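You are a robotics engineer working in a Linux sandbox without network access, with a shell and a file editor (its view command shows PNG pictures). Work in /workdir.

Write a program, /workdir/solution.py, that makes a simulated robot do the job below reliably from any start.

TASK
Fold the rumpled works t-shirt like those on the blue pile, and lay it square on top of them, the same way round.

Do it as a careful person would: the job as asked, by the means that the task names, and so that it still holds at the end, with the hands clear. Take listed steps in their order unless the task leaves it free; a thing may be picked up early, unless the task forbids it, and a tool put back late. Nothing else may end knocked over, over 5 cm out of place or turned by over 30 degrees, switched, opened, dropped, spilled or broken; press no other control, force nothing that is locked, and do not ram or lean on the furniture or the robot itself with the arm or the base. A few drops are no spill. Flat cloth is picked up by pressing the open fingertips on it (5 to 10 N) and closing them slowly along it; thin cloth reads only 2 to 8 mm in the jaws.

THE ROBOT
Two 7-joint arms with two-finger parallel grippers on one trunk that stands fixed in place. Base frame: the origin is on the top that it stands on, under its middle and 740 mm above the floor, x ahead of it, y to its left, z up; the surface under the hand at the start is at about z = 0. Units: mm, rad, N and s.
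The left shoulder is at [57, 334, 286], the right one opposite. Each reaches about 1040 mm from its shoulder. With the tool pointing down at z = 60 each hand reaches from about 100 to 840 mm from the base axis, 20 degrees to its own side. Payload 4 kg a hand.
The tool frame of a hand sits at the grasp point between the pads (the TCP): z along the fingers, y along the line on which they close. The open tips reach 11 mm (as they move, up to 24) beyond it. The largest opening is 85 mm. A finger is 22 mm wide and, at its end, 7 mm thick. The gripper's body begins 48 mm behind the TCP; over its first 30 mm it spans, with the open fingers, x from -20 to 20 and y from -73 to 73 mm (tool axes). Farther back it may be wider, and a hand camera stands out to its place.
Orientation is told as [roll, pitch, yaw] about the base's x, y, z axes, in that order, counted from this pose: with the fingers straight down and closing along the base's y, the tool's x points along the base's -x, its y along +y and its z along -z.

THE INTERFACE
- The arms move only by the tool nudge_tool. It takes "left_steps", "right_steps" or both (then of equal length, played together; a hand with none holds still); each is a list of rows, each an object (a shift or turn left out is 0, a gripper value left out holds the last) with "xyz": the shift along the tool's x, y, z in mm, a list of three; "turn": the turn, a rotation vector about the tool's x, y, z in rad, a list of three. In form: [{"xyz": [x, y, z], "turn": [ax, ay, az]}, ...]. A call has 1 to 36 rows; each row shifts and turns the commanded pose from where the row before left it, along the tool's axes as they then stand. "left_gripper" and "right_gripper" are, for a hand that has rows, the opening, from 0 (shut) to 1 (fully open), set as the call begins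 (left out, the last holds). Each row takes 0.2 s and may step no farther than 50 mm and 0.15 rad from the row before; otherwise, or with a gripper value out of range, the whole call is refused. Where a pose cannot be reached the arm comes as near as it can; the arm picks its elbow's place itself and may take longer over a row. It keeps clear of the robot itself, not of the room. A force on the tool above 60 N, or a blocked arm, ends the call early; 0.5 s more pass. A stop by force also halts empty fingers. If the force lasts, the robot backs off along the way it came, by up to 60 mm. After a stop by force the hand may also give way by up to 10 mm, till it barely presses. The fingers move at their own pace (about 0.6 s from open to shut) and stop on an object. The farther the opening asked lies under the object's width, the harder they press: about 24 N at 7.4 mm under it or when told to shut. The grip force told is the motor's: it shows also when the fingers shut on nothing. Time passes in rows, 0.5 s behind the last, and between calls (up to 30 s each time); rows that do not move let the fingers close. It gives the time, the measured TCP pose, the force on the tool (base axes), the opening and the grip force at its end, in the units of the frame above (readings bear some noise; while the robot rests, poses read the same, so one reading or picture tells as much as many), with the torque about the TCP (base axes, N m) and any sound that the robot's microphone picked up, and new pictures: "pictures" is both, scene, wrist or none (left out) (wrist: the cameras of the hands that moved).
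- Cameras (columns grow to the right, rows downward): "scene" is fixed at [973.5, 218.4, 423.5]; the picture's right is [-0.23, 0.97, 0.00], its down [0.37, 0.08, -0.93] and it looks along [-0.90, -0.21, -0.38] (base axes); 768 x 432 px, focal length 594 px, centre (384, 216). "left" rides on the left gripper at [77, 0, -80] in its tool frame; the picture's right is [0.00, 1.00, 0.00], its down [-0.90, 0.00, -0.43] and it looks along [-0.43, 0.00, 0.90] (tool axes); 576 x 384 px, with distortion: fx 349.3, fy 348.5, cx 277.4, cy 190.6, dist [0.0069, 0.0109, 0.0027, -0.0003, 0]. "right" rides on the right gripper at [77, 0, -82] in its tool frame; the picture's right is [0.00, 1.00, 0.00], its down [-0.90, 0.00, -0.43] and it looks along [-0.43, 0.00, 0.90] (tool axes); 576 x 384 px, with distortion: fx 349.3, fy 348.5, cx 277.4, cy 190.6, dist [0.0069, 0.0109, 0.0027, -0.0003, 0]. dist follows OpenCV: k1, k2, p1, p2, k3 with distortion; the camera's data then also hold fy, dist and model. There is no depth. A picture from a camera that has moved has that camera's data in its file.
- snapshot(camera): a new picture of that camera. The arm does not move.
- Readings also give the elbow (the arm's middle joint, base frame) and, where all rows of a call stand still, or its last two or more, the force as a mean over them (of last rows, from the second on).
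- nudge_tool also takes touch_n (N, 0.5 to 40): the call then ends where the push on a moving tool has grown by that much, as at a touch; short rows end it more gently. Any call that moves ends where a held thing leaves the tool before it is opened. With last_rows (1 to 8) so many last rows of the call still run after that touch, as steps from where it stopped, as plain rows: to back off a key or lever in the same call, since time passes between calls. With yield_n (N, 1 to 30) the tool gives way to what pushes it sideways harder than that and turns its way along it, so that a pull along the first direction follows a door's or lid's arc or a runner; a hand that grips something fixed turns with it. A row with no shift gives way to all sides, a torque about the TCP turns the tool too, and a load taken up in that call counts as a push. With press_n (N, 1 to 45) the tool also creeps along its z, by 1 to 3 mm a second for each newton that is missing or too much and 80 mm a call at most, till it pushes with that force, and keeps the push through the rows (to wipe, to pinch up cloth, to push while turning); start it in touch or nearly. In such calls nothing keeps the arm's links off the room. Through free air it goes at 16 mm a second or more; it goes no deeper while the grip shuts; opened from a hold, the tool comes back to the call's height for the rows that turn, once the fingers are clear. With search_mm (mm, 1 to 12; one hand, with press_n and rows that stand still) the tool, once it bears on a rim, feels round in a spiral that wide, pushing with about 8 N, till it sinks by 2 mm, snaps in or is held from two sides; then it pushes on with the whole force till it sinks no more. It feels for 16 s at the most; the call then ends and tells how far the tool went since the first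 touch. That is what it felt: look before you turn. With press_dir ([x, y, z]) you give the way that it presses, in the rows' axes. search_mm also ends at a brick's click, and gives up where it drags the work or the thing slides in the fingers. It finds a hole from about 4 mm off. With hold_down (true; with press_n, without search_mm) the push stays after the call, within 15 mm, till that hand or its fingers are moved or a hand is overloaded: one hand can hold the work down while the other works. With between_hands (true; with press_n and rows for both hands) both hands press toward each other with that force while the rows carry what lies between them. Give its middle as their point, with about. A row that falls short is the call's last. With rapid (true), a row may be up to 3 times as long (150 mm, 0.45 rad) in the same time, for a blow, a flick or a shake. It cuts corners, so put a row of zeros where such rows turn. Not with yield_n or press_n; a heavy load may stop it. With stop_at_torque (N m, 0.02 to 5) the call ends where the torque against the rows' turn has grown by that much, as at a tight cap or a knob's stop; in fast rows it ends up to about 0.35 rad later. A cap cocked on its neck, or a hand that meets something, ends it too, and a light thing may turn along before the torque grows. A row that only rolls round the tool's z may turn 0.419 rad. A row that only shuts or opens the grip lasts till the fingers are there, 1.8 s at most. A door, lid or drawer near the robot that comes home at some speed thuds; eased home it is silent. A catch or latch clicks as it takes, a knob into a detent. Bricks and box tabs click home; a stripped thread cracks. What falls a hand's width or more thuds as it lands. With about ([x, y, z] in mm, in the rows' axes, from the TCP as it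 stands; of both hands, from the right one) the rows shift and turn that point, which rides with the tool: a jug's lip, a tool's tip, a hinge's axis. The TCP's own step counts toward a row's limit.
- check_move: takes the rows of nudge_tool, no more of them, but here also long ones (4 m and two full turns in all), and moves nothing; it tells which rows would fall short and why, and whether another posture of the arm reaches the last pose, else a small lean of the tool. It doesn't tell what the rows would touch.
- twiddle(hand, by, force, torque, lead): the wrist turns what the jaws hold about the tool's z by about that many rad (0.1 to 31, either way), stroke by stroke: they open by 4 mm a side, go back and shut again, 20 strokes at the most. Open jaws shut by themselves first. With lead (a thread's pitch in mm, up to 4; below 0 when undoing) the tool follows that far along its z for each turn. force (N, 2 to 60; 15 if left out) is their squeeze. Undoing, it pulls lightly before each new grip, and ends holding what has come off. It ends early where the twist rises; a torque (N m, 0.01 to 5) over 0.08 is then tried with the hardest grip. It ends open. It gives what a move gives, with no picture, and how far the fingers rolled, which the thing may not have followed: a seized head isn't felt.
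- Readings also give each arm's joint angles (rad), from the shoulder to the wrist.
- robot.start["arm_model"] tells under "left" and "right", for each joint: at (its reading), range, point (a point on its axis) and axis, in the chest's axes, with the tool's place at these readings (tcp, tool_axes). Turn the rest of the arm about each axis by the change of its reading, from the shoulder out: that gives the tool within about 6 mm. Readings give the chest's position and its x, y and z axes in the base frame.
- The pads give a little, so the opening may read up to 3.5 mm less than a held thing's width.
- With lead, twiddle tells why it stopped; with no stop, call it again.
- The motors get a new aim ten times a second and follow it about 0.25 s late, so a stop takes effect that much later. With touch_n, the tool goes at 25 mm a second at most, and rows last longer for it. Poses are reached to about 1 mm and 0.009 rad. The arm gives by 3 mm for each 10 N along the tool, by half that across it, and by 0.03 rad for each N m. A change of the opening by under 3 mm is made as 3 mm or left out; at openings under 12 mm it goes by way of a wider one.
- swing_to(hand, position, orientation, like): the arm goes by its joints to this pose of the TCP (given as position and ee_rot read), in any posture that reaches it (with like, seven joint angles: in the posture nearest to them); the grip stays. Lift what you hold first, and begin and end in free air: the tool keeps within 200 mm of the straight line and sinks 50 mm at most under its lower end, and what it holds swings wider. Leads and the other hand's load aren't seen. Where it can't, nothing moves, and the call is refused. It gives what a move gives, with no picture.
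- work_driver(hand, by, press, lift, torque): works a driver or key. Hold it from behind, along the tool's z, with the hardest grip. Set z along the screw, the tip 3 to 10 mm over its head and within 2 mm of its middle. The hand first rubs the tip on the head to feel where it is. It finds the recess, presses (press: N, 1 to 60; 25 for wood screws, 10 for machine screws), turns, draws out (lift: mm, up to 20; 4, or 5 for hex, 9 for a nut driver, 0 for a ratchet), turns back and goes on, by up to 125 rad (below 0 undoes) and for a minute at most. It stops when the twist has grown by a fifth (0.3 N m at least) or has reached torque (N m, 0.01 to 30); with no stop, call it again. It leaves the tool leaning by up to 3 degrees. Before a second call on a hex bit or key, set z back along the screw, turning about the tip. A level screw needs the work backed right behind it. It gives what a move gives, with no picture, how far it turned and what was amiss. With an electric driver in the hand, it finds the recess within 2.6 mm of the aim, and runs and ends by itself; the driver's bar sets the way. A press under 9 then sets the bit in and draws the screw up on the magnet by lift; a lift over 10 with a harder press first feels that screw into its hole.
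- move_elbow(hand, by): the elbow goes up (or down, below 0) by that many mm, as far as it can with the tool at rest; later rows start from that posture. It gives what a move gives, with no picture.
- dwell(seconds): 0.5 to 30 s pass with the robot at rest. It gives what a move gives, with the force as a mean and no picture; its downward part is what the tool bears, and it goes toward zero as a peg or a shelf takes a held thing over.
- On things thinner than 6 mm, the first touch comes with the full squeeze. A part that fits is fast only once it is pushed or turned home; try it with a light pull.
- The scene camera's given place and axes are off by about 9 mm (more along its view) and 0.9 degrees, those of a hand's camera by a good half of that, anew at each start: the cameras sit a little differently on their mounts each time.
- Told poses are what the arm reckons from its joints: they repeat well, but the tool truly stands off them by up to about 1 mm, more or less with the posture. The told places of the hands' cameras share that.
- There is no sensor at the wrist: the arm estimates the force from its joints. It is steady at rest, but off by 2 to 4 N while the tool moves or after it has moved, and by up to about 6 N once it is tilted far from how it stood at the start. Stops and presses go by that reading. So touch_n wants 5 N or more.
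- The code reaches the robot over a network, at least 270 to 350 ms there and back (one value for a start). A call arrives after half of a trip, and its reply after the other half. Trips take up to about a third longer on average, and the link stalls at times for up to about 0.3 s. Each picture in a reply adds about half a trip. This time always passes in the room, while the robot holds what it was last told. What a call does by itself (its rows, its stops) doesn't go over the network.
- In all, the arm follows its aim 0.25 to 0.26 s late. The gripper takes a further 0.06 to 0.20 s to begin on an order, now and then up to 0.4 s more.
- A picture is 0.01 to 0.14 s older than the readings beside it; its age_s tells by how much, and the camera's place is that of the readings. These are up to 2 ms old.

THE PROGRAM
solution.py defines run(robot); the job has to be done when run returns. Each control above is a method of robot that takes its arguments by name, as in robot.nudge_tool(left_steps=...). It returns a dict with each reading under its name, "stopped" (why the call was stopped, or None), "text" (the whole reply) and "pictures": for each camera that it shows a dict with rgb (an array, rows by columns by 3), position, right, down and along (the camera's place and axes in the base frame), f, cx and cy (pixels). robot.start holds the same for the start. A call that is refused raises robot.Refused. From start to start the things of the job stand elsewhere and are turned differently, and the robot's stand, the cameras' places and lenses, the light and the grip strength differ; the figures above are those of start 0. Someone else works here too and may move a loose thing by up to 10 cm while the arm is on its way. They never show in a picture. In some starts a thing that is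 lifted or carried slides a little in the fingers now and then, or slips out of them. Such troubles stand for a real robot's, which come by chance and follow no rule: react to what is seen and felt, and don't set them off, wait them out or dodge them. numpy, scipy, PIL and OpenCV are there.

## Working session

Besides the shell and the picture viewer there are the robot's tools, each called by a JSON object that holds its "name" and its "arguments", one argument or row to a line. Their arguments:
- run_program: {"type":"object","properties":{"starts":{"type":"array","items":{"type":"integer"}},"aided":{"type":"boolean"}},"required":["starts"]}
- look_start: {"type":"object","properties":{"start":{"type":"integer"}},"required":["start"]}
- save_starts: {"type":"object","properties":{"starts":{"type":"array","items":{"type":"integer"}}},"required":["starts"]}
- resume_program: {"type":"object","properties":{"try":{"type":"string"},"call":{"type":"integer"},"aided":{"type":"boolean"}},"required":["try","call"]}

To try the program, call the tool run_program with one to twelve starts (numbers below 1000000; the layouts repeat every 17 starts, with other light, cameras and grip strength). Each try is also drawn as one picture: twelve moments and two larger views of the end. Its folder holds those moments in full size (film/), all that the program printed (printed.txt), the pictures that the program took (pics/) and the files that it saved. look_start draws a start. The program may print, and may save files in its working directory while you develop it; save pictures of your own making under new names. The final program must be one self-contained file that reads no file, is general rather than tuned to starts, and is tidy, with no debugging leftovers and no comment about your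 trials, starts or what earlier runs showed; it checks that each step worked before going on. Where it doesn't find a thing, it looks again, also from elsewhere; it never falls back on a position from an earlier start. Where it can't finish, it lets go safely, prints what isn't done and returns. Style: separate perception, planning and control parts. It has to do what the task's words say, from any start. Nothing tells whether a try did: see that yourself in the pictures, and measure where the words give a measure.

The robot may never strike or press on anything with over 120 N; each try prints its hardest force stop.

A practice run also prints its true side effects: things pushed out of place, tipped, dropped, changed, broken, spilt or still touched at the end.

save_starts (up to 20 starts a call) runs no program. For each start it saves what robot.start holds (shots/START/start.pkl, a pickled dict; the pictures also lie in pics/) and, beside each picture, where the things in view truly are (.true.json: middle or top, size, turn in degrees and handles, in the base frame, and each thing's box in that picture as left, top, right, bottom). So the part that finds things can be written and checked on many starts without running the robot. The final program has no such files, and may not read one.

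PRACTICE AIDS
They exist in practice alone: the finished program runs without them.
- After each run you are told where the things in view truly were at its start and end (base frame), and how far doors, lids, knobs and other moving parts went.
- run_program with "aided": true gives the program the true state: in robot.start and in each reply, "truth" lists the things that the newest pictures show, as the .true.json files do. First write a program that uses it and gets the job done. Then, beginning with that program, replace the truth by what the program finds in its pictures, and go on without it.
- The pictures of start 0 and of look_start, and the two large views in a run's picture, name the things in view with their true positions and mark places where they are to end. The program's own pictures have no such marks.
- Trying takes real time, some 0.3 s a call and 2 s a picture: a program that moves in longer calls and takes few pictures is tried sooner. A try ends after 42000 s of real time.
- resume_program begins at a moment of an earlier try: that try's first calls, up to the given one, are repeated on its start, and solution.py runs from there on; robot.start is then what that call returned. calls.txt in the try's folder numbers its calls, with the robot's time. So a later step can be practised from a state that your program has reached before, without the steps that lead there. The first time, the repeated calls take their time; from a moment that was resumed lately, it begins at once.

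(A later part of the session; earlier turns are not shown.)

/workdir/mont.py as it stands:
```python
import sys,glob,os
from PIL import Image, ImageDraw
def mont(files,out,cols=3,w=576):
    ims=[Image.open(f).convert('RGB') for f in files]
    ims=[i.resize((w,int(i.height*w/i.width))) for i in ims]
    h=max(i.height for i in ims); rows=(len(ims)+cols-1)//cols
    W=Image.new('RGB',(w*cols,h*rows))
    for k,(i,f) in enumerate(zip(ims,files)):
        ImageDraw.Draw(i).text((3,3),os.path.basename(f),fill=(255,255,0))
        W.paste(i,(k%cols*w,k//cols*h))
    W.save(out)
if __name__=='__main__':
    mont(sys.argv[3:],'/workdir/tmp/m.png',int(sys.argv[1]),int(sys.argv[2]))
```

{"name": "run_program", "arguments": {
  "starts": [0,14,2,3,8,10,5,6],
  "aided": true
}}

```text
start 0: the program ran to its end; ended at 44 s after 12 calls; force stops 0; side effects: ws shirt on the floor; picture: runs/007_start0/film.png
truly, at the start (base frame, mm): works t-shirt middle [460.0, 43.0, 12.0], its own corners (two of the hem, then the upper outer ends) [[426.0, 261.0, 2.0], [362.0, -232.0, 2.0], [508.0, 23.0, 34.0], [608.0, 26.0, 28.0]], the middle of its top edge [281.0, 155.0, 2.0], 37% lying open; folded works t-shirt middle [477.0, 524.0, 29.0], turned 91.0 degrees; folded works t-shirt middle [459.0, 519.0, 9.0], turned 89.0 degrees
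truly, at the end (base frame, mm): 
0 start 0 t=0.0 05:47:46  | l [467, 278, 294] F0 w85.1 g0 | r [445, -117, 288] F0 w85.1 g0
('near', 0, 42, 5)
1 over neck t=5.1 05:47:54  | l [436, 340, 299] F0 w41.6 g0 | r [290, 136, 110] F0 w85.1 g0
2 down t=6.6 05:48:09  | l [436, 340, 299] F0 w41.6 g0 | r [290, 135, 27] F0 w85.1 g1
3 grip t=9.6 05:50:10  | l [436, 340, 299] F0 w41.6 g0 | r [292, 136, 32] F7 w8.3 g22
4 carry t=12.7 05:52:42  | l [436, 340, 299] F0 w41.6 g0 | r [627, 92, 119] F0 w8.0 g21
      cloth [[441, 271, 2], [328, -203, 2], [563, 44, 32], [615, 18, 28]] neck [618.0, 96.0, 91.0] open 0.32 top 147.0
5 drop t=16.8 05:54:23  | l [426, 261, 200] F0 w41.6 g0 | r [361, -232, 200] F0 w41.9 g0
      cloth [[441, 271, 2], [328, -203, 2], [560, 42, 32], [613, 17, 24]] neck [668.0, 128.0, 7.0] open 0.34 top 70.0
6 down t=19.3 05:54:39  | l [442, 250, 24] F7 w42.2 g1 | r [337, -184, 24] F5 w41.9 g0
7 grip t=21.4 05:55:53  | l [444, 249, 27] F9 w1.9 g23 | r [338, -184, 26] F8 w2.6 g24
8 lift t=27.1 05:58:52  | l [429, 197, 810] F-1 w1.9 g22 | r [430, -256, 811] F0 w2.6 g24
      cloth [[453, 209, 800], [454, -270, 799], [429, -306, 242], [433, 233, 226]] neck [456.0, -50.0, 130.0] open 0.09 top 804.0
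9 out t=32.4 06:01:56  | l [745, 196, 519] F-1 w1.9 g22 | r [744, -257, 519] F0 w2.6 g24
      cloth [[762, 209, 503], [762, -270, 500], [740, -290, -63], [773, 232, -72]] neck [743.0, -46.0, -169.0] open 0.08 top 512.0
10 lay t=36.6 06:03:52  | l [250, 197, 199] F-1 w1.9 g23 | r [249, -256, 202] F0 w2.6 g24
      cloth [[249, 208, 175], [248, -269, 176], [698, -334, -68], [724, 238, -72]] neck [699.0, -41.0, -183.0] open 0.69 top 187.0
11 release t=39.0 06:04:51  | l [250, 198, 200] F-1 w51.5 g0 | r [249, -256, 201] F1 w50.9 g0
12 look t=42.9 06:05:40  | l [420, 300, 560] F0 w51.5 g0 | r [420, -79, 560] F0 w50.9 g0

start 14: the program ran to its end; ended at 50 s after 13 calls; force stops 0; side effects: ws shirt on the floor; picture: runs/007_start14/film.png
truly, at the start (base frame, mm): works t-shirt middle [399.0, -7.0, 12.0], its own corners (two of the hem, then the upper outer ends) [[361.0, 210.0, 2.0], [304.0, -284.0, 2.0], [446.0, -27.0, 34.0], [547.0, -23.0, 28.0]], the middle of its top edge [218.0, 102.0, 2.0], 37% lying open; folded works t-shirt middle [427.0, 474.0, 29.0], turned 91.0 degrees; folded works t-shirt middle [409.0, 469.0, 9.0], turned 89.0 degrees
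truly, at the end (base frame, mm): 
0 start 14 t=0.0 05:47:47  | l [448, 308, 277] F0 w85.2 g0 | r [431, -164, 278] F0 w85.2 g0
('near', 1, 50, 12)
1 over neck t=5.1 05:47:55  | l [370, 289, 300] F-1 w50.4 g0 | r [227, 83, 109] F0 w85.2 g0
2 down t=6.6 05:48:11  | l [370, 289, 301] F-1 w50.4 g0 | r [228, 82, 27] F0 w85.2 g0
3 grip t=9.8 05:50:23  | l [370, 289, 301] F-1 w50.4 g0 | r [229, 82, 31] F6 w8.4 g20
4 carry t=12.9 05:53:02  | l [370, 289, 301] F-1 w50.4 g0 | r [565, 43, 120] F-1 w7.9 g20
      cloth [[371, 220, 2], [273, -264, 2], [492, 0, 21], [549, -33, 28]] neck [555.0, 47.0, 92.0] open 0.32 top 146.0
5 drop t=16.9 05:54:49  | l [361, 210, 200] F-1 w50.4 g0 | r [303, -284, 201] F0 w50.4 g0
      cloth [[371, 220, 2], [273, -264, 2], [490, -1, 21], [548, -34, 21]] neck [627.0, 92.0, 2.0] open 0.35 top 66.0
6 down t=19.5 05:55:05  | l [379, 198, 23] F2 w50.4 g0 | r [288, -247, 22] F6 w50.9 g1
7 grip t=23.1 05:57:19  | l [380, 197, 26] F7 w3.6 g21 | r [289, -246, 26] F6 w2.9 g21
8 lift t=28.9 06:01:23  | l [431, 159, 810] F-3 w3.1 g21 | r [428, -295, 810] F-2 w2.9 g21
      cloth [[447, 171, 803], [446, -306, 802], [452, -326, 250], [480, 193, 247]] neck [453.0, -66.0, 146.0] open 0.11 top 809.0
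9 shake t=34.6 06:04:03  | l [430, 159, 811] F-4 w3.1 g21 | r [429, -295, 811] F-2 w2.9 g21
      cloth [[446, 171, 803], [447, -306, 803], [503, -321, 250], [505, 214, 251]] neck [501.0, -65.0, 144.0] open 0.16 top 809.0
10 out t=39.2 06:05:50  | l [696, 159, 520] F-3 w3.1 g20 | r [694, -296, 520] F0 w2.9 g21
      cloth [[707, 171, 507], [707, -306, 506], [698, -325, -50], [736, 199, -54]] neck [700.0, -65.0, -157.0] open 0.1 top 517.0
11 lay t=43.2 06:07:09  | l [250, 158, 200] F-3 w3.1 g21 | r [249, -296, 200] F0 w2.9 g21
      cloth [[249, 170, 184], [248, -306, 181], [652, -333, -113], [658, 211, -122]] neck [651.0, -71.0, -221.0] open 0.61 top 197.0
12 release t=45.3 06:07:52  | l [251, 158, 200] F-2 w50.9 g0 | r [249, -296, 200] F0 w51.1 g0
13 look t=49.1 06:08:33  | l [420, 261, 561] F-1 w50.9 g0 | r [419, -118, 560] F0 w51.1 g0

start 2: the program ran to its end; ended at 42 s after 11 calls; force stops 0; side effects: ws shirt on the floor; picture: runs/007_start2/film.png
truly, at the start (base frame, mm): works t-shirt middle [434.0, -26.0, 12.0], its own corners (two of the hem, then the upper outer ends) [[326.0, 166.0, 2.0], [437.0, -319.0, 2.0], [486.0, -29.0, 34.0], [579.0, 8.0, 28.0]], the middle of its top edge [227.0, 16.0, 2.0], 37% lying open; folded works t-shirt middle [476.0, 424.0, 29.0], turned 91.0 degrees; folded works t-shirt middle [459.0, 419.0, 9.0], turned 89.0 degrees
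truly, at the end (base frame, mm): 
0 start 2 t=0.0 05:47:46  | l [419, 189, 304] F0 w85.2 g0 | r [515, -281, 300] F0 w85.2 g0
('away', 0, 50, 12)
1 over neck t=5.3 05:47:56  | l [308, 244, 300] F1 w50.5 g0 | r [243, 0, 109] F2 w85.2 g0
2 down t=6.7 05:48:13  | l [308, 244, 300] F1 w50.5 g0 | r [243, 1, 27] F2 w85.2 g0
3 grip t=9.9 05:50:17  | l [308, 244, 300] F1 w50.5 g0 | r [244, 1, 30] F7 w8.1 g30
4 carry t=12.9 05:52:48  | l [308, 244, 300] F1 w50.5 g0 | r [575, 76, 119] F1 w8.1 g29
      cloth [[335, 179, 2], [399, -305, 2], [524, 0, 27], [589, -7, 32]] neck [564.0, 76.0, 91.0] open 0.32 top 146.0
5 drop t=16.9 05:54:21  | l [326, 165, 200] F1 w50.5 g0 | r [436, -319, 200] F1 w49.9 g0
      cloth [[335, 179, 2], [399, -305, 2], [522, -1, 27], [586, -8, 21]] neck [623.0, 131.0, 11.0] open 0.35 top 67.0
6 down t=19.4 05:54:41  | l [350, 160, 23] F8 w50.8 g1 | r [408, -283, 23] F8 w50.5 g2
7 grip t=21.9 05:56:18  | l [351, 160, 26] F10 w3.7 g30 | r [410, -283, 26] F9 w3.7 g32
8 lift t=27.2 05:59:22  | l [431, 108, 810] F1 w3.7 g30 | r [429, -346, 810] F-3 w3.1 g32
      cloth [[451, 126, 800], [450, -359, 801], [494, -359, 251], [475, 143, 249]] neck [460.0, -120.0, 149.0] open 0.09 top 808.0
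9 lay t=35.0 06:03:48  | l [800, 109, 121] F1 w3.7 g29 | r [799, -347, 120] F1 w3.1 g32
      cloth [[808, 127, 100], [808, -360, 100], [498, -358, 1], [503, 126, 1]] neck [330.0, -118.0, 2.0] open 0.65 top 113.0
10 release t=37.1 06:04:45  | l [799, 108, 120] F0 w51.1 g0 | r [799, -347, 120] F1 w50.8 g0
11 look t=41.5 06:05:26  | l [421, 211, 560] F0 w51.1 g0 | r [419, -169, 560] F0 w50.8 g0

start 3: the program ran to its end; ended at 46 s after 12 calls; force stops 0; side effects: none; picture: runs/007_start3/film.png
truly, at the start (base frame, mm): works t-shirt middle [476.0, -84.0, 12.0], its own corners (two of the hem, then the upper outer ends) [[431.0, 132.0, 2.0], [390.0, -364.0, 2.0], [524.0, -102.0, 34.0], [624.0, -95.0, 28.0]], the middle of its top edge [292.0, 20.0, 2.0], 37% lying open; folded works t-shirt middle [477.0, 374.0, 29.0], turned 91.0 degrees; folded works t-shirt middle [459.0, 369.0, 9.0], turned 89.0 degrees
truly, at the end (base frame, mm): works t-shirt middle [259.0, -239.0, 28.0], its own corners (two of the hem, then the upper outer ends) [[279.0, 0.0, 42.0], [243.0, -290.0, 79.0], [248.0, -483.0, 1.0], [258.0, 15.0, 1.0]], the middle of its top edge [289.0, -309.0, 1.0], 19% lying open
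0 start 3 t=0.0 05:47:47  | l [442, 130, 333] F0 w85.3 g0 | r [455, -298, 250] F0 w85.3 g0
('away', 1, 60, 18)
1 over neck t=5.1 05:47:55  | l [437, 212, 300] F0 w60.5 g0 | r [302, 1, 110] F1 w85.3 g0
2 down t=6.6 05:48:11  | l [437, 212, 300] F0 w60.5 g0 | r [302, 1, 28] F0 w85.3 g0
3 grip t=9.4 05:50:10  | l [437, 212, 300] F0 w60.5 g0 | r [302, 1, 32] F9 w7.6 g38
4 carry t=12.6 05:52:46  | l [438, 212, 300] F0 w60.5 g0 | r [641, -27, 120] F1 w7.1 g37
      cloth [[445, 143, 2], [354, -338, 2], [604, -38, 13], [630, -99, 26]] neck [633.0, -24.0, 91.0] open 0.32 top 145.0
5 drop t=16.6 05:54:50  | l [431, 132, 200] F1 w60.5 g0 | r [389, -364, 200] F1 w60.5 g0
      cloth [[445, 143, 2], [354, -338, 2], [603, -38, 13], [630, -100, 21]] neck [713.0, 5.0, -48.0] open 0.35 top 58.0
6 down t=19.2 05:55:05  | l [459, 120, 21] F4 w60.9 g1 | r [376, -321, 20] F7 w60.9 g1
7 grip t=25.6 05:59:33  | l [461, 119, 26] F7 w4.0 g43 | r [376, -320, 26] F10 w4.4 g5
8 lift t=31.1 06:03:31  | l [430, 59, 810] F0 w4.0 g44 | r [431, -396, 810] F0 w4.4 g6
      cloth [[446, 73, 801], [456, -408, 797], [451, -409, 256], [449, 65, 260]] neck [452.0, -163.0, 156.0] open 0.09 top 807.0
9 shake t=35.6 06:05:27  | l [430, 59, 810] F0 w4.0 g44 | r [431, -396, 810] F0 w4.4 g5
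      cloth [[446, 73, 801], [456, -408, 798], [479, -402, 256], [472, 69, 260]] neck [462.0, -163.0, 154.0] open 0.11 top 807.0
10 lay t=39.0 06:06:34  | l [238, 58, 788] F2 w4.0 g44 | r [227, -396, 783] F0 w4.4 g5
    !! left hand out of reach, approached as far as the arm can row 6 (row 6: the arm would meet the robot's body; short by 13.0 mm and 0.0 rad)
      cloth [[253, 73, 780], [252, -408, 771], [246, -402, 230], [251, 65, 239]] neck [256.0, -156.0, 130.0] open 0.1 top 784.0
11 release t=41.3 06:07:22  | l [239, 59, 788] F2 w50.8 g0 | r [227, -396, 783] F0 w51.2 g0
12 look t=45.1 06:07:49  | l [240, 59, 847] F1 w50.8 g0 | r [227, -395, 878] F0 w51.2 g0
    !! left hand out of reach, approached as far as the arm can row 2 (row 2: joint 4, 6 at its end (1 is at the shoulder); short by 35.0 mm and 0.017 rad)
      cloth [[279, 0, 42], [243, -290, 79], [248, -483, 1], [258, 15, 1]] neck [289.0, -309.0, 1.0] open 0.19 top 100.0

start 8: the program ran to its end; ended at 41 s after 11 calls; force stops 0; side effects: none; picture: runs/007_start8/film.png
truly, at the start (base frame, mm): works t-shirt middle [492.0, -51.0, 12.0], its own corners (two of the hem, then the upper outer ends) [[408.0, 153.0, 2.0], [459.0, -342.0, 2.0], [542.0, -60.0, 34.0], [639.0, -34.0, 28.0]], the middle of its top edge [292.0, 17.0, 2.0], 36% lying open; folded works t-shirt middle [476.0, 424.0, 29.0], turned 91.0 degrees; folded works t-shirt middle [459.0, 419.0, 9.0], turned 89.0 degrees
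truly, at the end (base frame, mm): works t-shirt middle [441.0, -118.0, 8.0], its own corners (two of the hem, then the upper outer ends) [[610.0, 127.0, 13.0], [604.0, -362.0, 13.0], [406.0, -368.0, 1.0], [416.0, 121.0, 1.0]], the middle of its top edge [591.0, -120.0, 2.0], 48% lying open
0 start 8 t=0.0 05:47:46  | l [425, 176, 302] F0 w85.1 g0 | r [436, -145, 312] F0 w85.1 g0
('nearhalf', 0, 42, 8)
1 over neck t=5.1 05:47:55  | l [400, 232, 300] F0 w42.5 g0 | r [306, 0, 110] F0 w85.1 g0
2 down t=6.5 05:48:11  | l [400, 232, 301] F0 w42.5 g0 | r [306, 0, 28] F-2 w85.1 g0
3 grip t=9.5 05:50:16  | l [400, 232, 301] F0 w42.5 g0 | r [306, 1, 32] F5 w8.4 g22
4 carry t=12.5 05:52:43  | l [400, 232, 301] F0 w42.5 g0 | r [644, 35, 120] F-1 w8.4 g21
      cloth [[418, 166, 2], [420, -323, 2], [587, -27, 31], [647, -42, 27]] neck [632.0, 37.0, 91.0] open 0.32 top 145.0
5 drop t=16.5 05:54:47  | l [408, 154, 200] F0 w42.5 g0 | r [459, -342, 201] F0 w42.5 g0
      cloth [[419, 166, 2], [420, -323, 2], [586, -28, 31], [646, -42, 20]] neck [719.0, 72.0, -67.0] open 0.35 top 56.0
6 down t=19.0 05:55:03  | l [427, 146, 24] F2 w42.9 g0 | r [429, -303, 24] F1 w42.5 g0
7 grip t=21.6 05:56:42  | l [428, 145, 26] F6 w4.0 g26 | r [429, -303, 26] F4 w4.0 g25
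8 lift t=27.0 06:00:04  | l [430, 108, 810] F-3 w4.0 g26 | r [430, -346, 810] F-2 w3.5 g26
      cloth [[453, 127, 799], [450, -362, 801], [416, -384, 257], [433, 106, 249]] neck [448.0, -123.0, 147.0] open 0.09 top 808.0
9 lay t=34.3 06:04:12  | l [615, 108, 50] F-2 w3.5 g26 | r [615, -346, 50] F0 w3.5 g26
      cloth [[614, 128, 26], [614, -361, 28], [406, -368, 1], [416, 121, 1]] neck [591.0, -120.0, 2.0] open 0.48 top 40.0
10 release t=36.4 06:05:10  | l [615, 108, 50] F-1 w50.8 g0 | r [615, -346, 51] F0 w50.4 g0
11 look t=40.1 06:05:18  | l [420, 211, 560] F-1 w50.8 g0 | r [420, -169, 560] F-1 w50.4 g0
      cloth [[610, 127, 13], [604, -362, 13], [406, -368, 1], [416, 121, 1]] neck [591.0, -120.0, 2.0] open 0.48 top 38.0

start 10: the program ran to its end; ended at 46 s after 11 calls; force stops 0; side effects: none; picture: runs/007_start10/film.png
truly, at the start (base frame, mm): works t-shirt middle [426.0, 56.0, 12.0], its own corners (two of the hem, then the upper outer ends) [[377.0, 271.0, 2.0], [346.0, -226.0, 2.0], [475.0, 39.0, 34.0], [575.0, 49.0, 28.0]], the middle of its top edge [240.0, 155.0, 2.0], 36% lying open; folded works t-shirt middle [477.0, 524.0, 29.0], turned 91.0 degrees; folded works t-shirt middle [459.0, 519.0, 9.0], turned 89.0 degrees
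truly, at the end (base frame, mm): works t-shirt middle [490.0, -31.0, 10.0], its own corners (two of the hem, then the upper outer ends) [[272.0, 212.0, 4.0], [283.0, -272.0, 14.0], [530.0, -302.0, 1.0], [531.0, 215.0, 1.0]], the middle of its top edge [353.0, -36.0, 2.0], 53% lying open
0 start 10 t=0.0 05:48:14  | l [387, 249, 306] F0 w85.1 g0 | r [454, -78, 343] F0 w85.1 g0
('awayhalf', 0, 50, 16)
1 over neck t=5.1 05:48:23  | l [383, 351, 299] F0 w50.4 g0 | r [250, 136, 109] F-2 w85.1 g0
2 down t=6.5 05:48:41  | l [383, 350, 299] F0 w50.4 g0 | r [250, 136, 27] F-1 w85.1 g0
3 grip t=12.5 05:52:54  | l [383, 350, 299] F0 w50.4 g0 | r [252, 136, 32] F6 w8.5 g18
4 carry t=15.6 05:55:12  | l [383, 350, 299] F0 w50.4 g0 | r [590, 115, 119] F-1 w7.9 g18
      cloth [[393, 282, 2], [312, -199, 2], [533, 68, 29], [583, 43, 27]] neck [580.0, 118.0, 90.0] open 0.32 top 146.0
5 drop t=19.6 05:56:56  | l [377, 271, 199] F0 w50.4 g0 | r [345, -226, 200] F0 w50.4 g0
      cloth [[393, 282, 2], [312, -199, 2], [531, 67, 30], [582, 42, 23]] neck [669.0, 143.0, 9.0] open 0.35 top 62.0
6 down t=22.1 05:57:09  | l [406, 259, 22] F6 w50.8 g1 | r [331, -182, 23] F7 w51.1 g1
7 grip t=24.9 05:59:03  | l [408, 258, 26] F10 w4.3 g25 | r [333, -181, 26] F5 w2.9 g38
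8 lift t=30.6 06:03:00  | l [430, 197, 809] F-6 w4.3 g24 | r [430, -257, 810] F-2 w2.9 g38
      cloth [[452, 210, 798], [448, -272, 803], [428, -309, 278], [447, 223, 262]] neck [458.0, -35.0, 161.0] open 0.11 top 806.0
9 lay t=38.9 06:06:16  | l [299, 197, 50] F0 w3.6 g37 | r [299, -257, 50] F0 w2.3 g38
      cloth [[298, 210, 25], [299, -274, 30], [530, -302, 1], [531, 215, 1]] neck [353.0, -36.0, 2.0] open 0.52 top 40.0
10 release t=41.4 06:06:53  | l [300, 197, 49] F0 w51.1 g0 | r [299, -258, 50] F-2 w51.1 g0
11 look t=45.3 06:07:00  | l [419, 300, 559] F0 w51.1 g0 | r [419, -80, 560] F-2 w51.1 g0
      cloth [[272, 212, 4], [283, -272, 14], [530, -302, 1], [531, 215, 1]] neck [353.0, -36.0, 2.0] open 0.53 top 36.0

start 5: the program ran to its end; ended at 40 s after 10 calls; force stops 1, the hardest at 72 N; side effects: ws shirt on the floor; picture: runs/007_start5/film.png
truly, at the start (base frame, mm): works t-shirt middle [457.0, 116.0, 12.0], its own corners (two of the hem, then the upper outer ends) [[390.0, 326.0, 2.0], [401.0, -171.0, 2.0], [507.0, 103.0, 34.0], [606.0, 121.0, 28.0]], the middle of its top edge [263.0, 200.0, 2.0], 37% lying open; folded works t-shirt middle [477.0, 524.0, 29.0], turned 91.0 degrees; folded works t-shirt middle [459.0, 519.0, 9.0], turned 89.0 degrees
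truly, at the end (base frame, mm): 
0 start 5 t=0.0 05:47:47  | l [495, 330, 299] F0 w85.3 g0 | r [451, -89, 300] F0 w85.3 g0
('sleeve', 0, 0, 0)
1 over t=5.1 05:47:57  | l [591, 113, 119] F1 w51.3 g0 | r [401, -172, 300] F2 w59.2 g0
2 down t=6.9 05:48:09  | l [591, 112, 38] F0 w51.3 g0 | r [401, -172, 300] F2 w59.2 g0
3 grip t=9.2 05:49:26  | l [591, 113, 38] F0 w5.2 g28 | r [401, -172, 300] F2 w59.2 g0
4 aside t=12.2 05:51:26  | l [486, 341, 130] F0 w5.2 g28 | r [489, 111, 150] F0 w59.2 g0
      cloth [[357, 376, 2], [617, 43, 2], [400, 317, 91], [498, 343, 123]] neck [249.0, 201.0, 2.0] open 0.28 top 133.0
5 down t=16.2 05:54:23 stopped in row 7 (left hand): the force on the tool passed its limit at 72 N (the readings are from after the stop) (hand on the other arm); the commanded pose is now the measured one | l [493, 350, 138] F-2 w5.2 g27 | r [416, 315, 160] F9 w59.2 g0
    !! stops so far 1, the hardest at 72 N
    !! stopped in row 7 (left hand) the force on the tool passed its limit at 72 N (the readings are from after the stop) (hand on the other arm); the commanded pose is now the measured one
6 grip t=18.0 05:55:42  | l [494, 353, 138] F0 w5.2 g27 | r [412, 303, 136] F1 w0.0 g32
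    !! stops so far 1, the hardest at 72 N
7 lift t=25.1 06:00:04  | l [429, 417, 783] F-1 w5.2 g27 | r [484, -329, 817] F-4 w0.0 g32
    !! stops so far 1, the hardest at 72 N
      cloth [[371, 473, 260], [493, 365, 21], [420, 361, 84], [440, 420, 792]] neck [383.0, 464.0, 420.0] open 0.1 top 807.0
8 lay t=33.1 06:04:29  | l [391, 320, 58] F0 w5.2 g27 | r [402, -400, 92] F2 w0.0 g33
    !! stops so far 1, the hardest at 72 N
      cloth [[741, 310, -174], [746, 332, -417], [713, 316, -335], [404, 320, 50]] neck [683.0, 421.0, 11.0] open 0.18 top 63.0
9 release t=35.4 06:05:44  | l [392, 320, 57] F0 w51.6 g0 | r [402, -400, 92] F0 w51.6 g0
    !! stops so far 1, the hardest at 72 N
10 look t=38.9 06:06:10  | l [409, 368, 566] F-1 w51.6 g0 | r [439, -52, 570] F-1 w51.6 g0
    !! stops so far 1, the hardest at 72 N

start 6: the program ran to its end; ended at 43 s after 10 calls; force stops 0; side effects: none; picture: runs/007_start6/film.png
truly, at the start (base frame, mm): works t-shirt middle [427.0, -88.0, 12.0], its own corners (two of the hem, then the upper outer ends) [[368.0, 124.0, 2.0], [360.0, -373.0, 2.0], [477.0, -103.0, 34.0], [576.0, -89.0, 28.0]], the middle of its top edge [237.0, 3.0, 2.0], 37% lying open; folded works t-shirt middle [477.0, 374.0, 29.0], turned 91.0 degrees; folded works t-shirt middle [459.0, 369.0, 9.0], turned 89.0 degrees
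truly, at the end (base frame, mm): works t-shirt middle [541.0, 158.0, 13.0], its own corners (two of the hem, then the upper outer ends) [[630.0, 217.0, 11.0], [705.0, 137.0, 11.0], [745.0, 164.0, -124.0], [368.0, 190.0, 56.0]], the middle of its top edge [648.0, 173.0, 2.0], 19% lying open
0 start 6 t=0.0 05:48:17  | l [444, 118, 337] F0 w85.2 g0 | r [450, -304, 336] F0 w85.2 g0
('sleeve', 1, 0, 0)
1 over t=5.2 05:48:27  | l [561, -97, 120] F0 w51.3 g0 | r [360, -373, 300] F3 w59.1 g0
2 down t=7.0 05:48:43  | l [561, -96, 32] F0 w51.3 g0 | r [360, -373, 300] F3 w59.1 g0
3 grip t=13.1 05:53:27  | l [560, -96, 32] F2 w6.3 g16 | r [360, -373, 300] F3 w59.1 g0
4 aside t=16.7 05:56:18  | l [465, 135, 130] F0 w6.0 g15 | r [459, -94, 151] F3 w59.1 g0
      cloth [[321, 187, 2], [584, -135, 2], [366, 128, 86], [477, 137, 129]] neck [230.0, 18.0, 2.0] open 0.27 top 138.0
5 down t=20.2 05:58:30  | l [464, 146, 124] F-11 w6.0 g15 | r [351, 130, 100] F14 w59.1 g0
6 grip t=22.0 06:00:00  | l [464, 145, 124] F-11 w6.0 g15 | r [351, 130, 100] F14 w0.0 g31
7 lift t=29.6 06:05:08  | l [450, 181, 780] F-2 w6.0 g15 | r [449, -518, 782] F2 w0.0 g32
      cloth [[518, 200, 477], [533, 117, 413], [506, 186, 270], [455, 183, 791]] neck [398.0, 205.0, 414.0] open 0.08 top 804.0
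8 lay t=36.5 06:08:23  | l [380, 180, 50] F1 w6.0 g15 | r [380, -519, 52] F2 w0.0 g32
      cloth [[630, 223, 15], [703, 137, 13], [751, 162, -121], [392, 182, 50]] neck [647.0, 173.0, 2.0] open 0.19 top 83.0
9 release t=38.8 06:09:27  | l [380, 180, 50] F0 w50.7 g0 | r [380, -519, 52] F2 w51.6 g0
10 look t=42.3 06:10:18  | l [420, 161, 560] F0 w51.3 g0 | r [419, -218, 562] F2 w51.6 g0
      cloth [[630, 217, 11], [705, 137, 11], [745, 164, -124], [368, 190, 56]] neck [648.0, 173.0, 2.0] open 0.19 top 80.0
```

```bash
cd /workdir; for s in 8 10 0 2 14; do ls runs/007_start$s/pics | grep png | tr '\n' ' '; echo; done; python3 mont.py 3 576 $(ls runs/007_start8/pics/*.png | tail -6) $(ls runs/007_start10/pics/*.png | tail -6)
```

```text
000_left.png 000_right.png 000_scene.png 005_scene.png 006_left.png 006_right.png 006_scene.png 010_left.png 010_right.png 010_scene.png 011_left.png 011_right.png 011_scene.png 013_left.png 013_right.png 013_scene.png 
000_left.png 000_right.png 000_scene.png 006_scene.png 007_left.png 007_right.png 007_scene.png 011_left.png 011_right.png 011_scene.png 012_left.png 012_right.png 012_scene.png 014_left.png 014_right.png 014_scene.png 
000_left.png 000_right.png 000_scene.png 005_scene.png 006_left.png 006_right.png 006_scene.png 009_left.png 009_right.png 009_scene.png 010_scene.png 011_left.png 011_right.png 011_scene.png 013_left.png 013_right.png 013_scene.png 
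000_left.png 000_right.png 000_scene.png 005_scene.png 006_left.png 006_right.png 006_scene.png 009_left.png 009_right.png 009_scene.png 010_left.png 010_right.png 010_scene.png 012_left.png 012_right.png 012_scene.png 
000_left.png 000_right.png 000_scene.png 005_scene.png 006_left.png 006_right.png 006_scene.png 010_left.png 010_right.png 010_scene.png 011_scene.png 012_scene.png 013_left.png 013_right.png 013_scene.png 015_left.png 015_right.png 015_scene.png 
```

View /workdir/tmp/m.png

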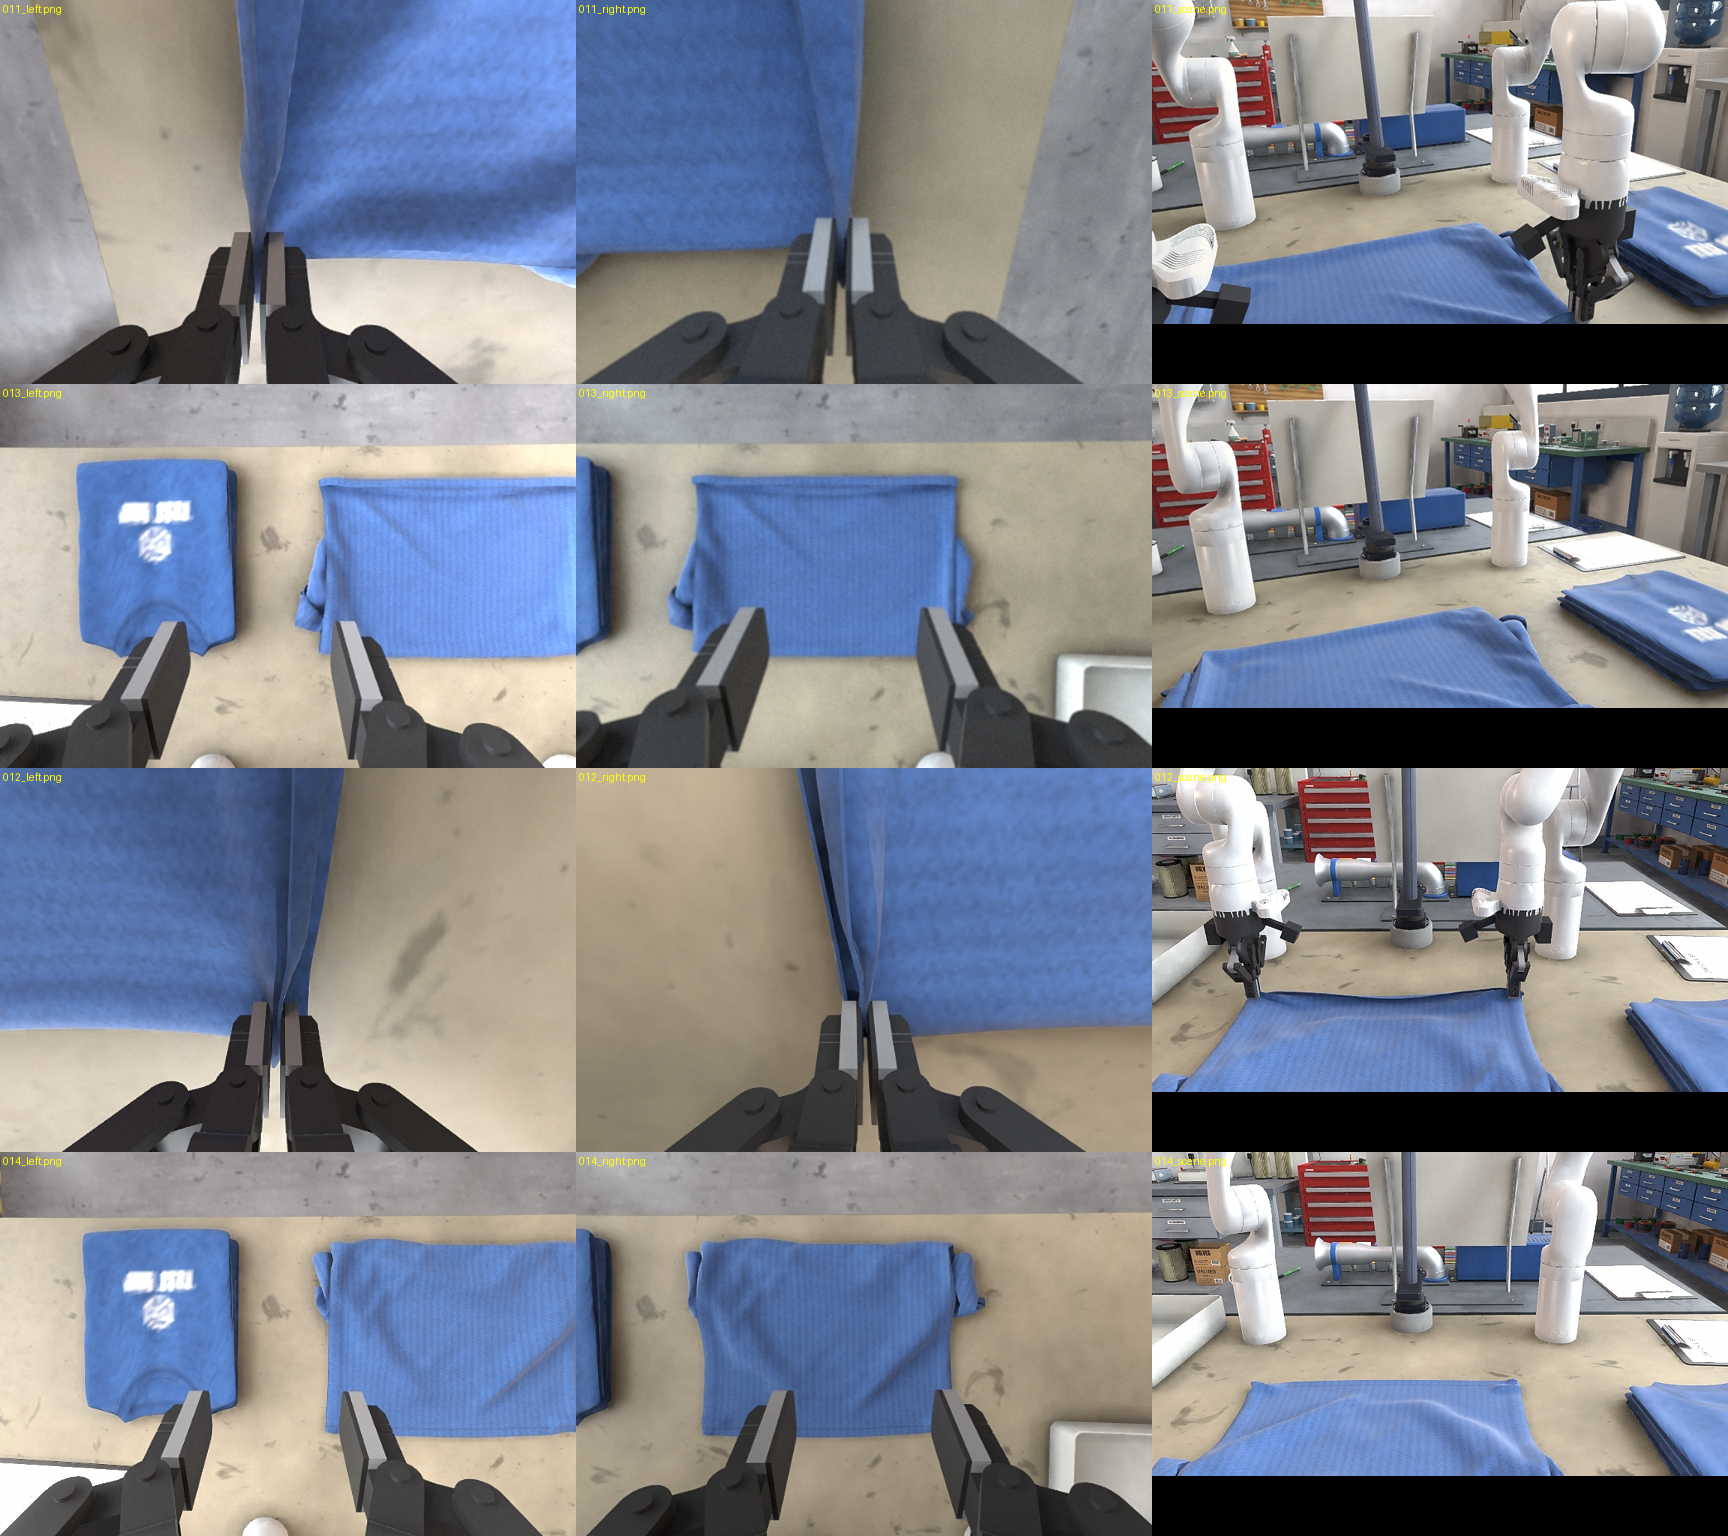

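View /workdir/runs/007_start2/film.png

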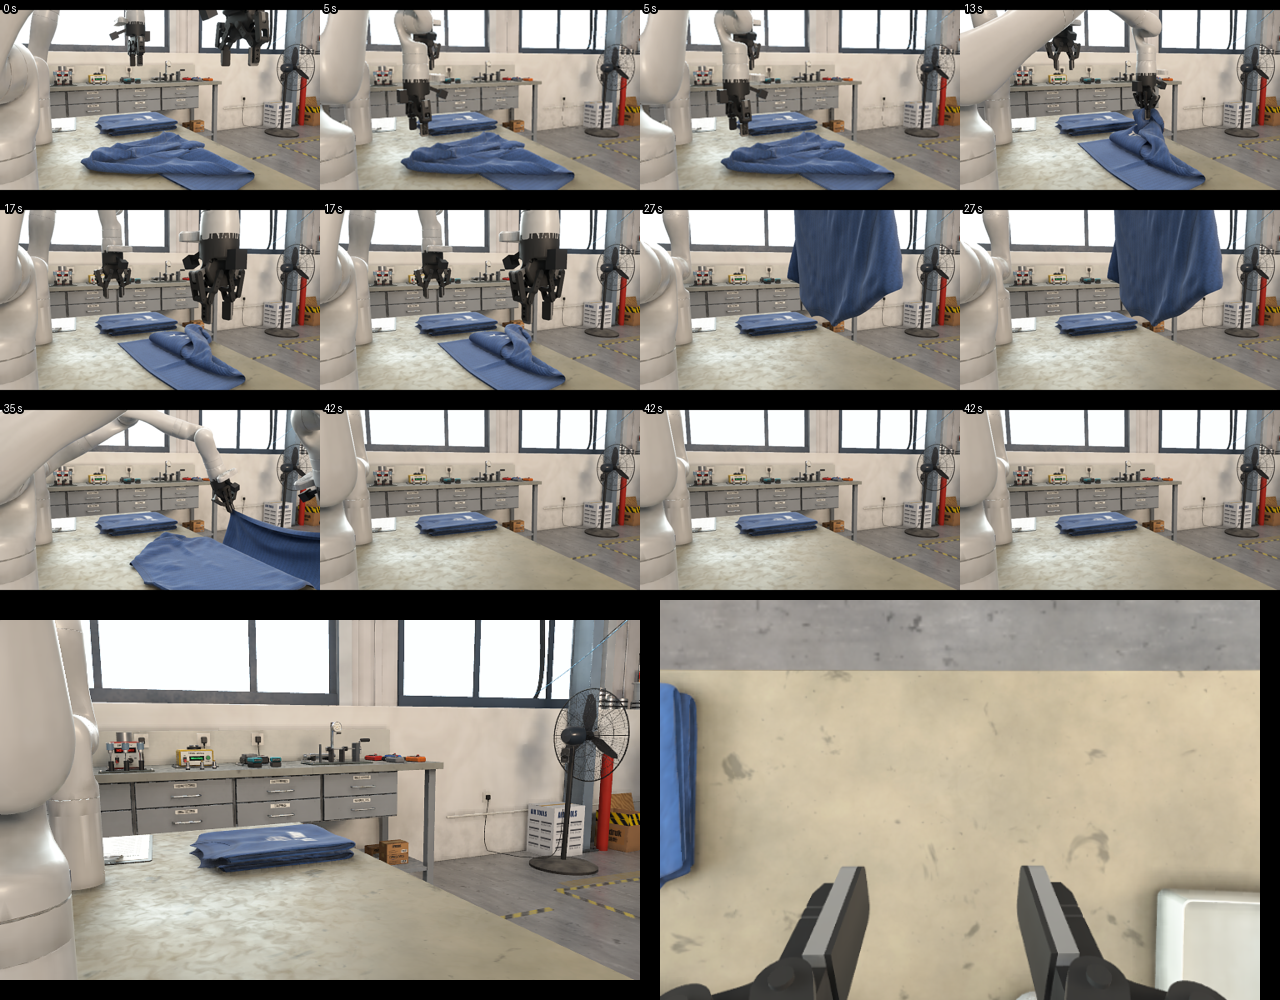

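```bash
cd /workdir; python3 mont.py 3 600 runs/007_start0/pics/0{05,06,09,10,11}_scene.png runs/007_start14/pics/0{10,11,12,13}_scene.png runs/007_start10/pics/0{06,11}_scene.png runs/007_start8/pics/010_scene.png runs/007_start2/pics/0{09,10}_scene.png $(ls runs/007_start3/pics/*scene.png | sed -n 4p); cp tmp/m.png tmp/m1.png; python3 view.py "200,720,-450,320" 0.85 10 2 runs/007_start8/pics/013_{left,right}.png runs/007_start10/pics/014_{left,right}.png
```

```text
(no output)
```

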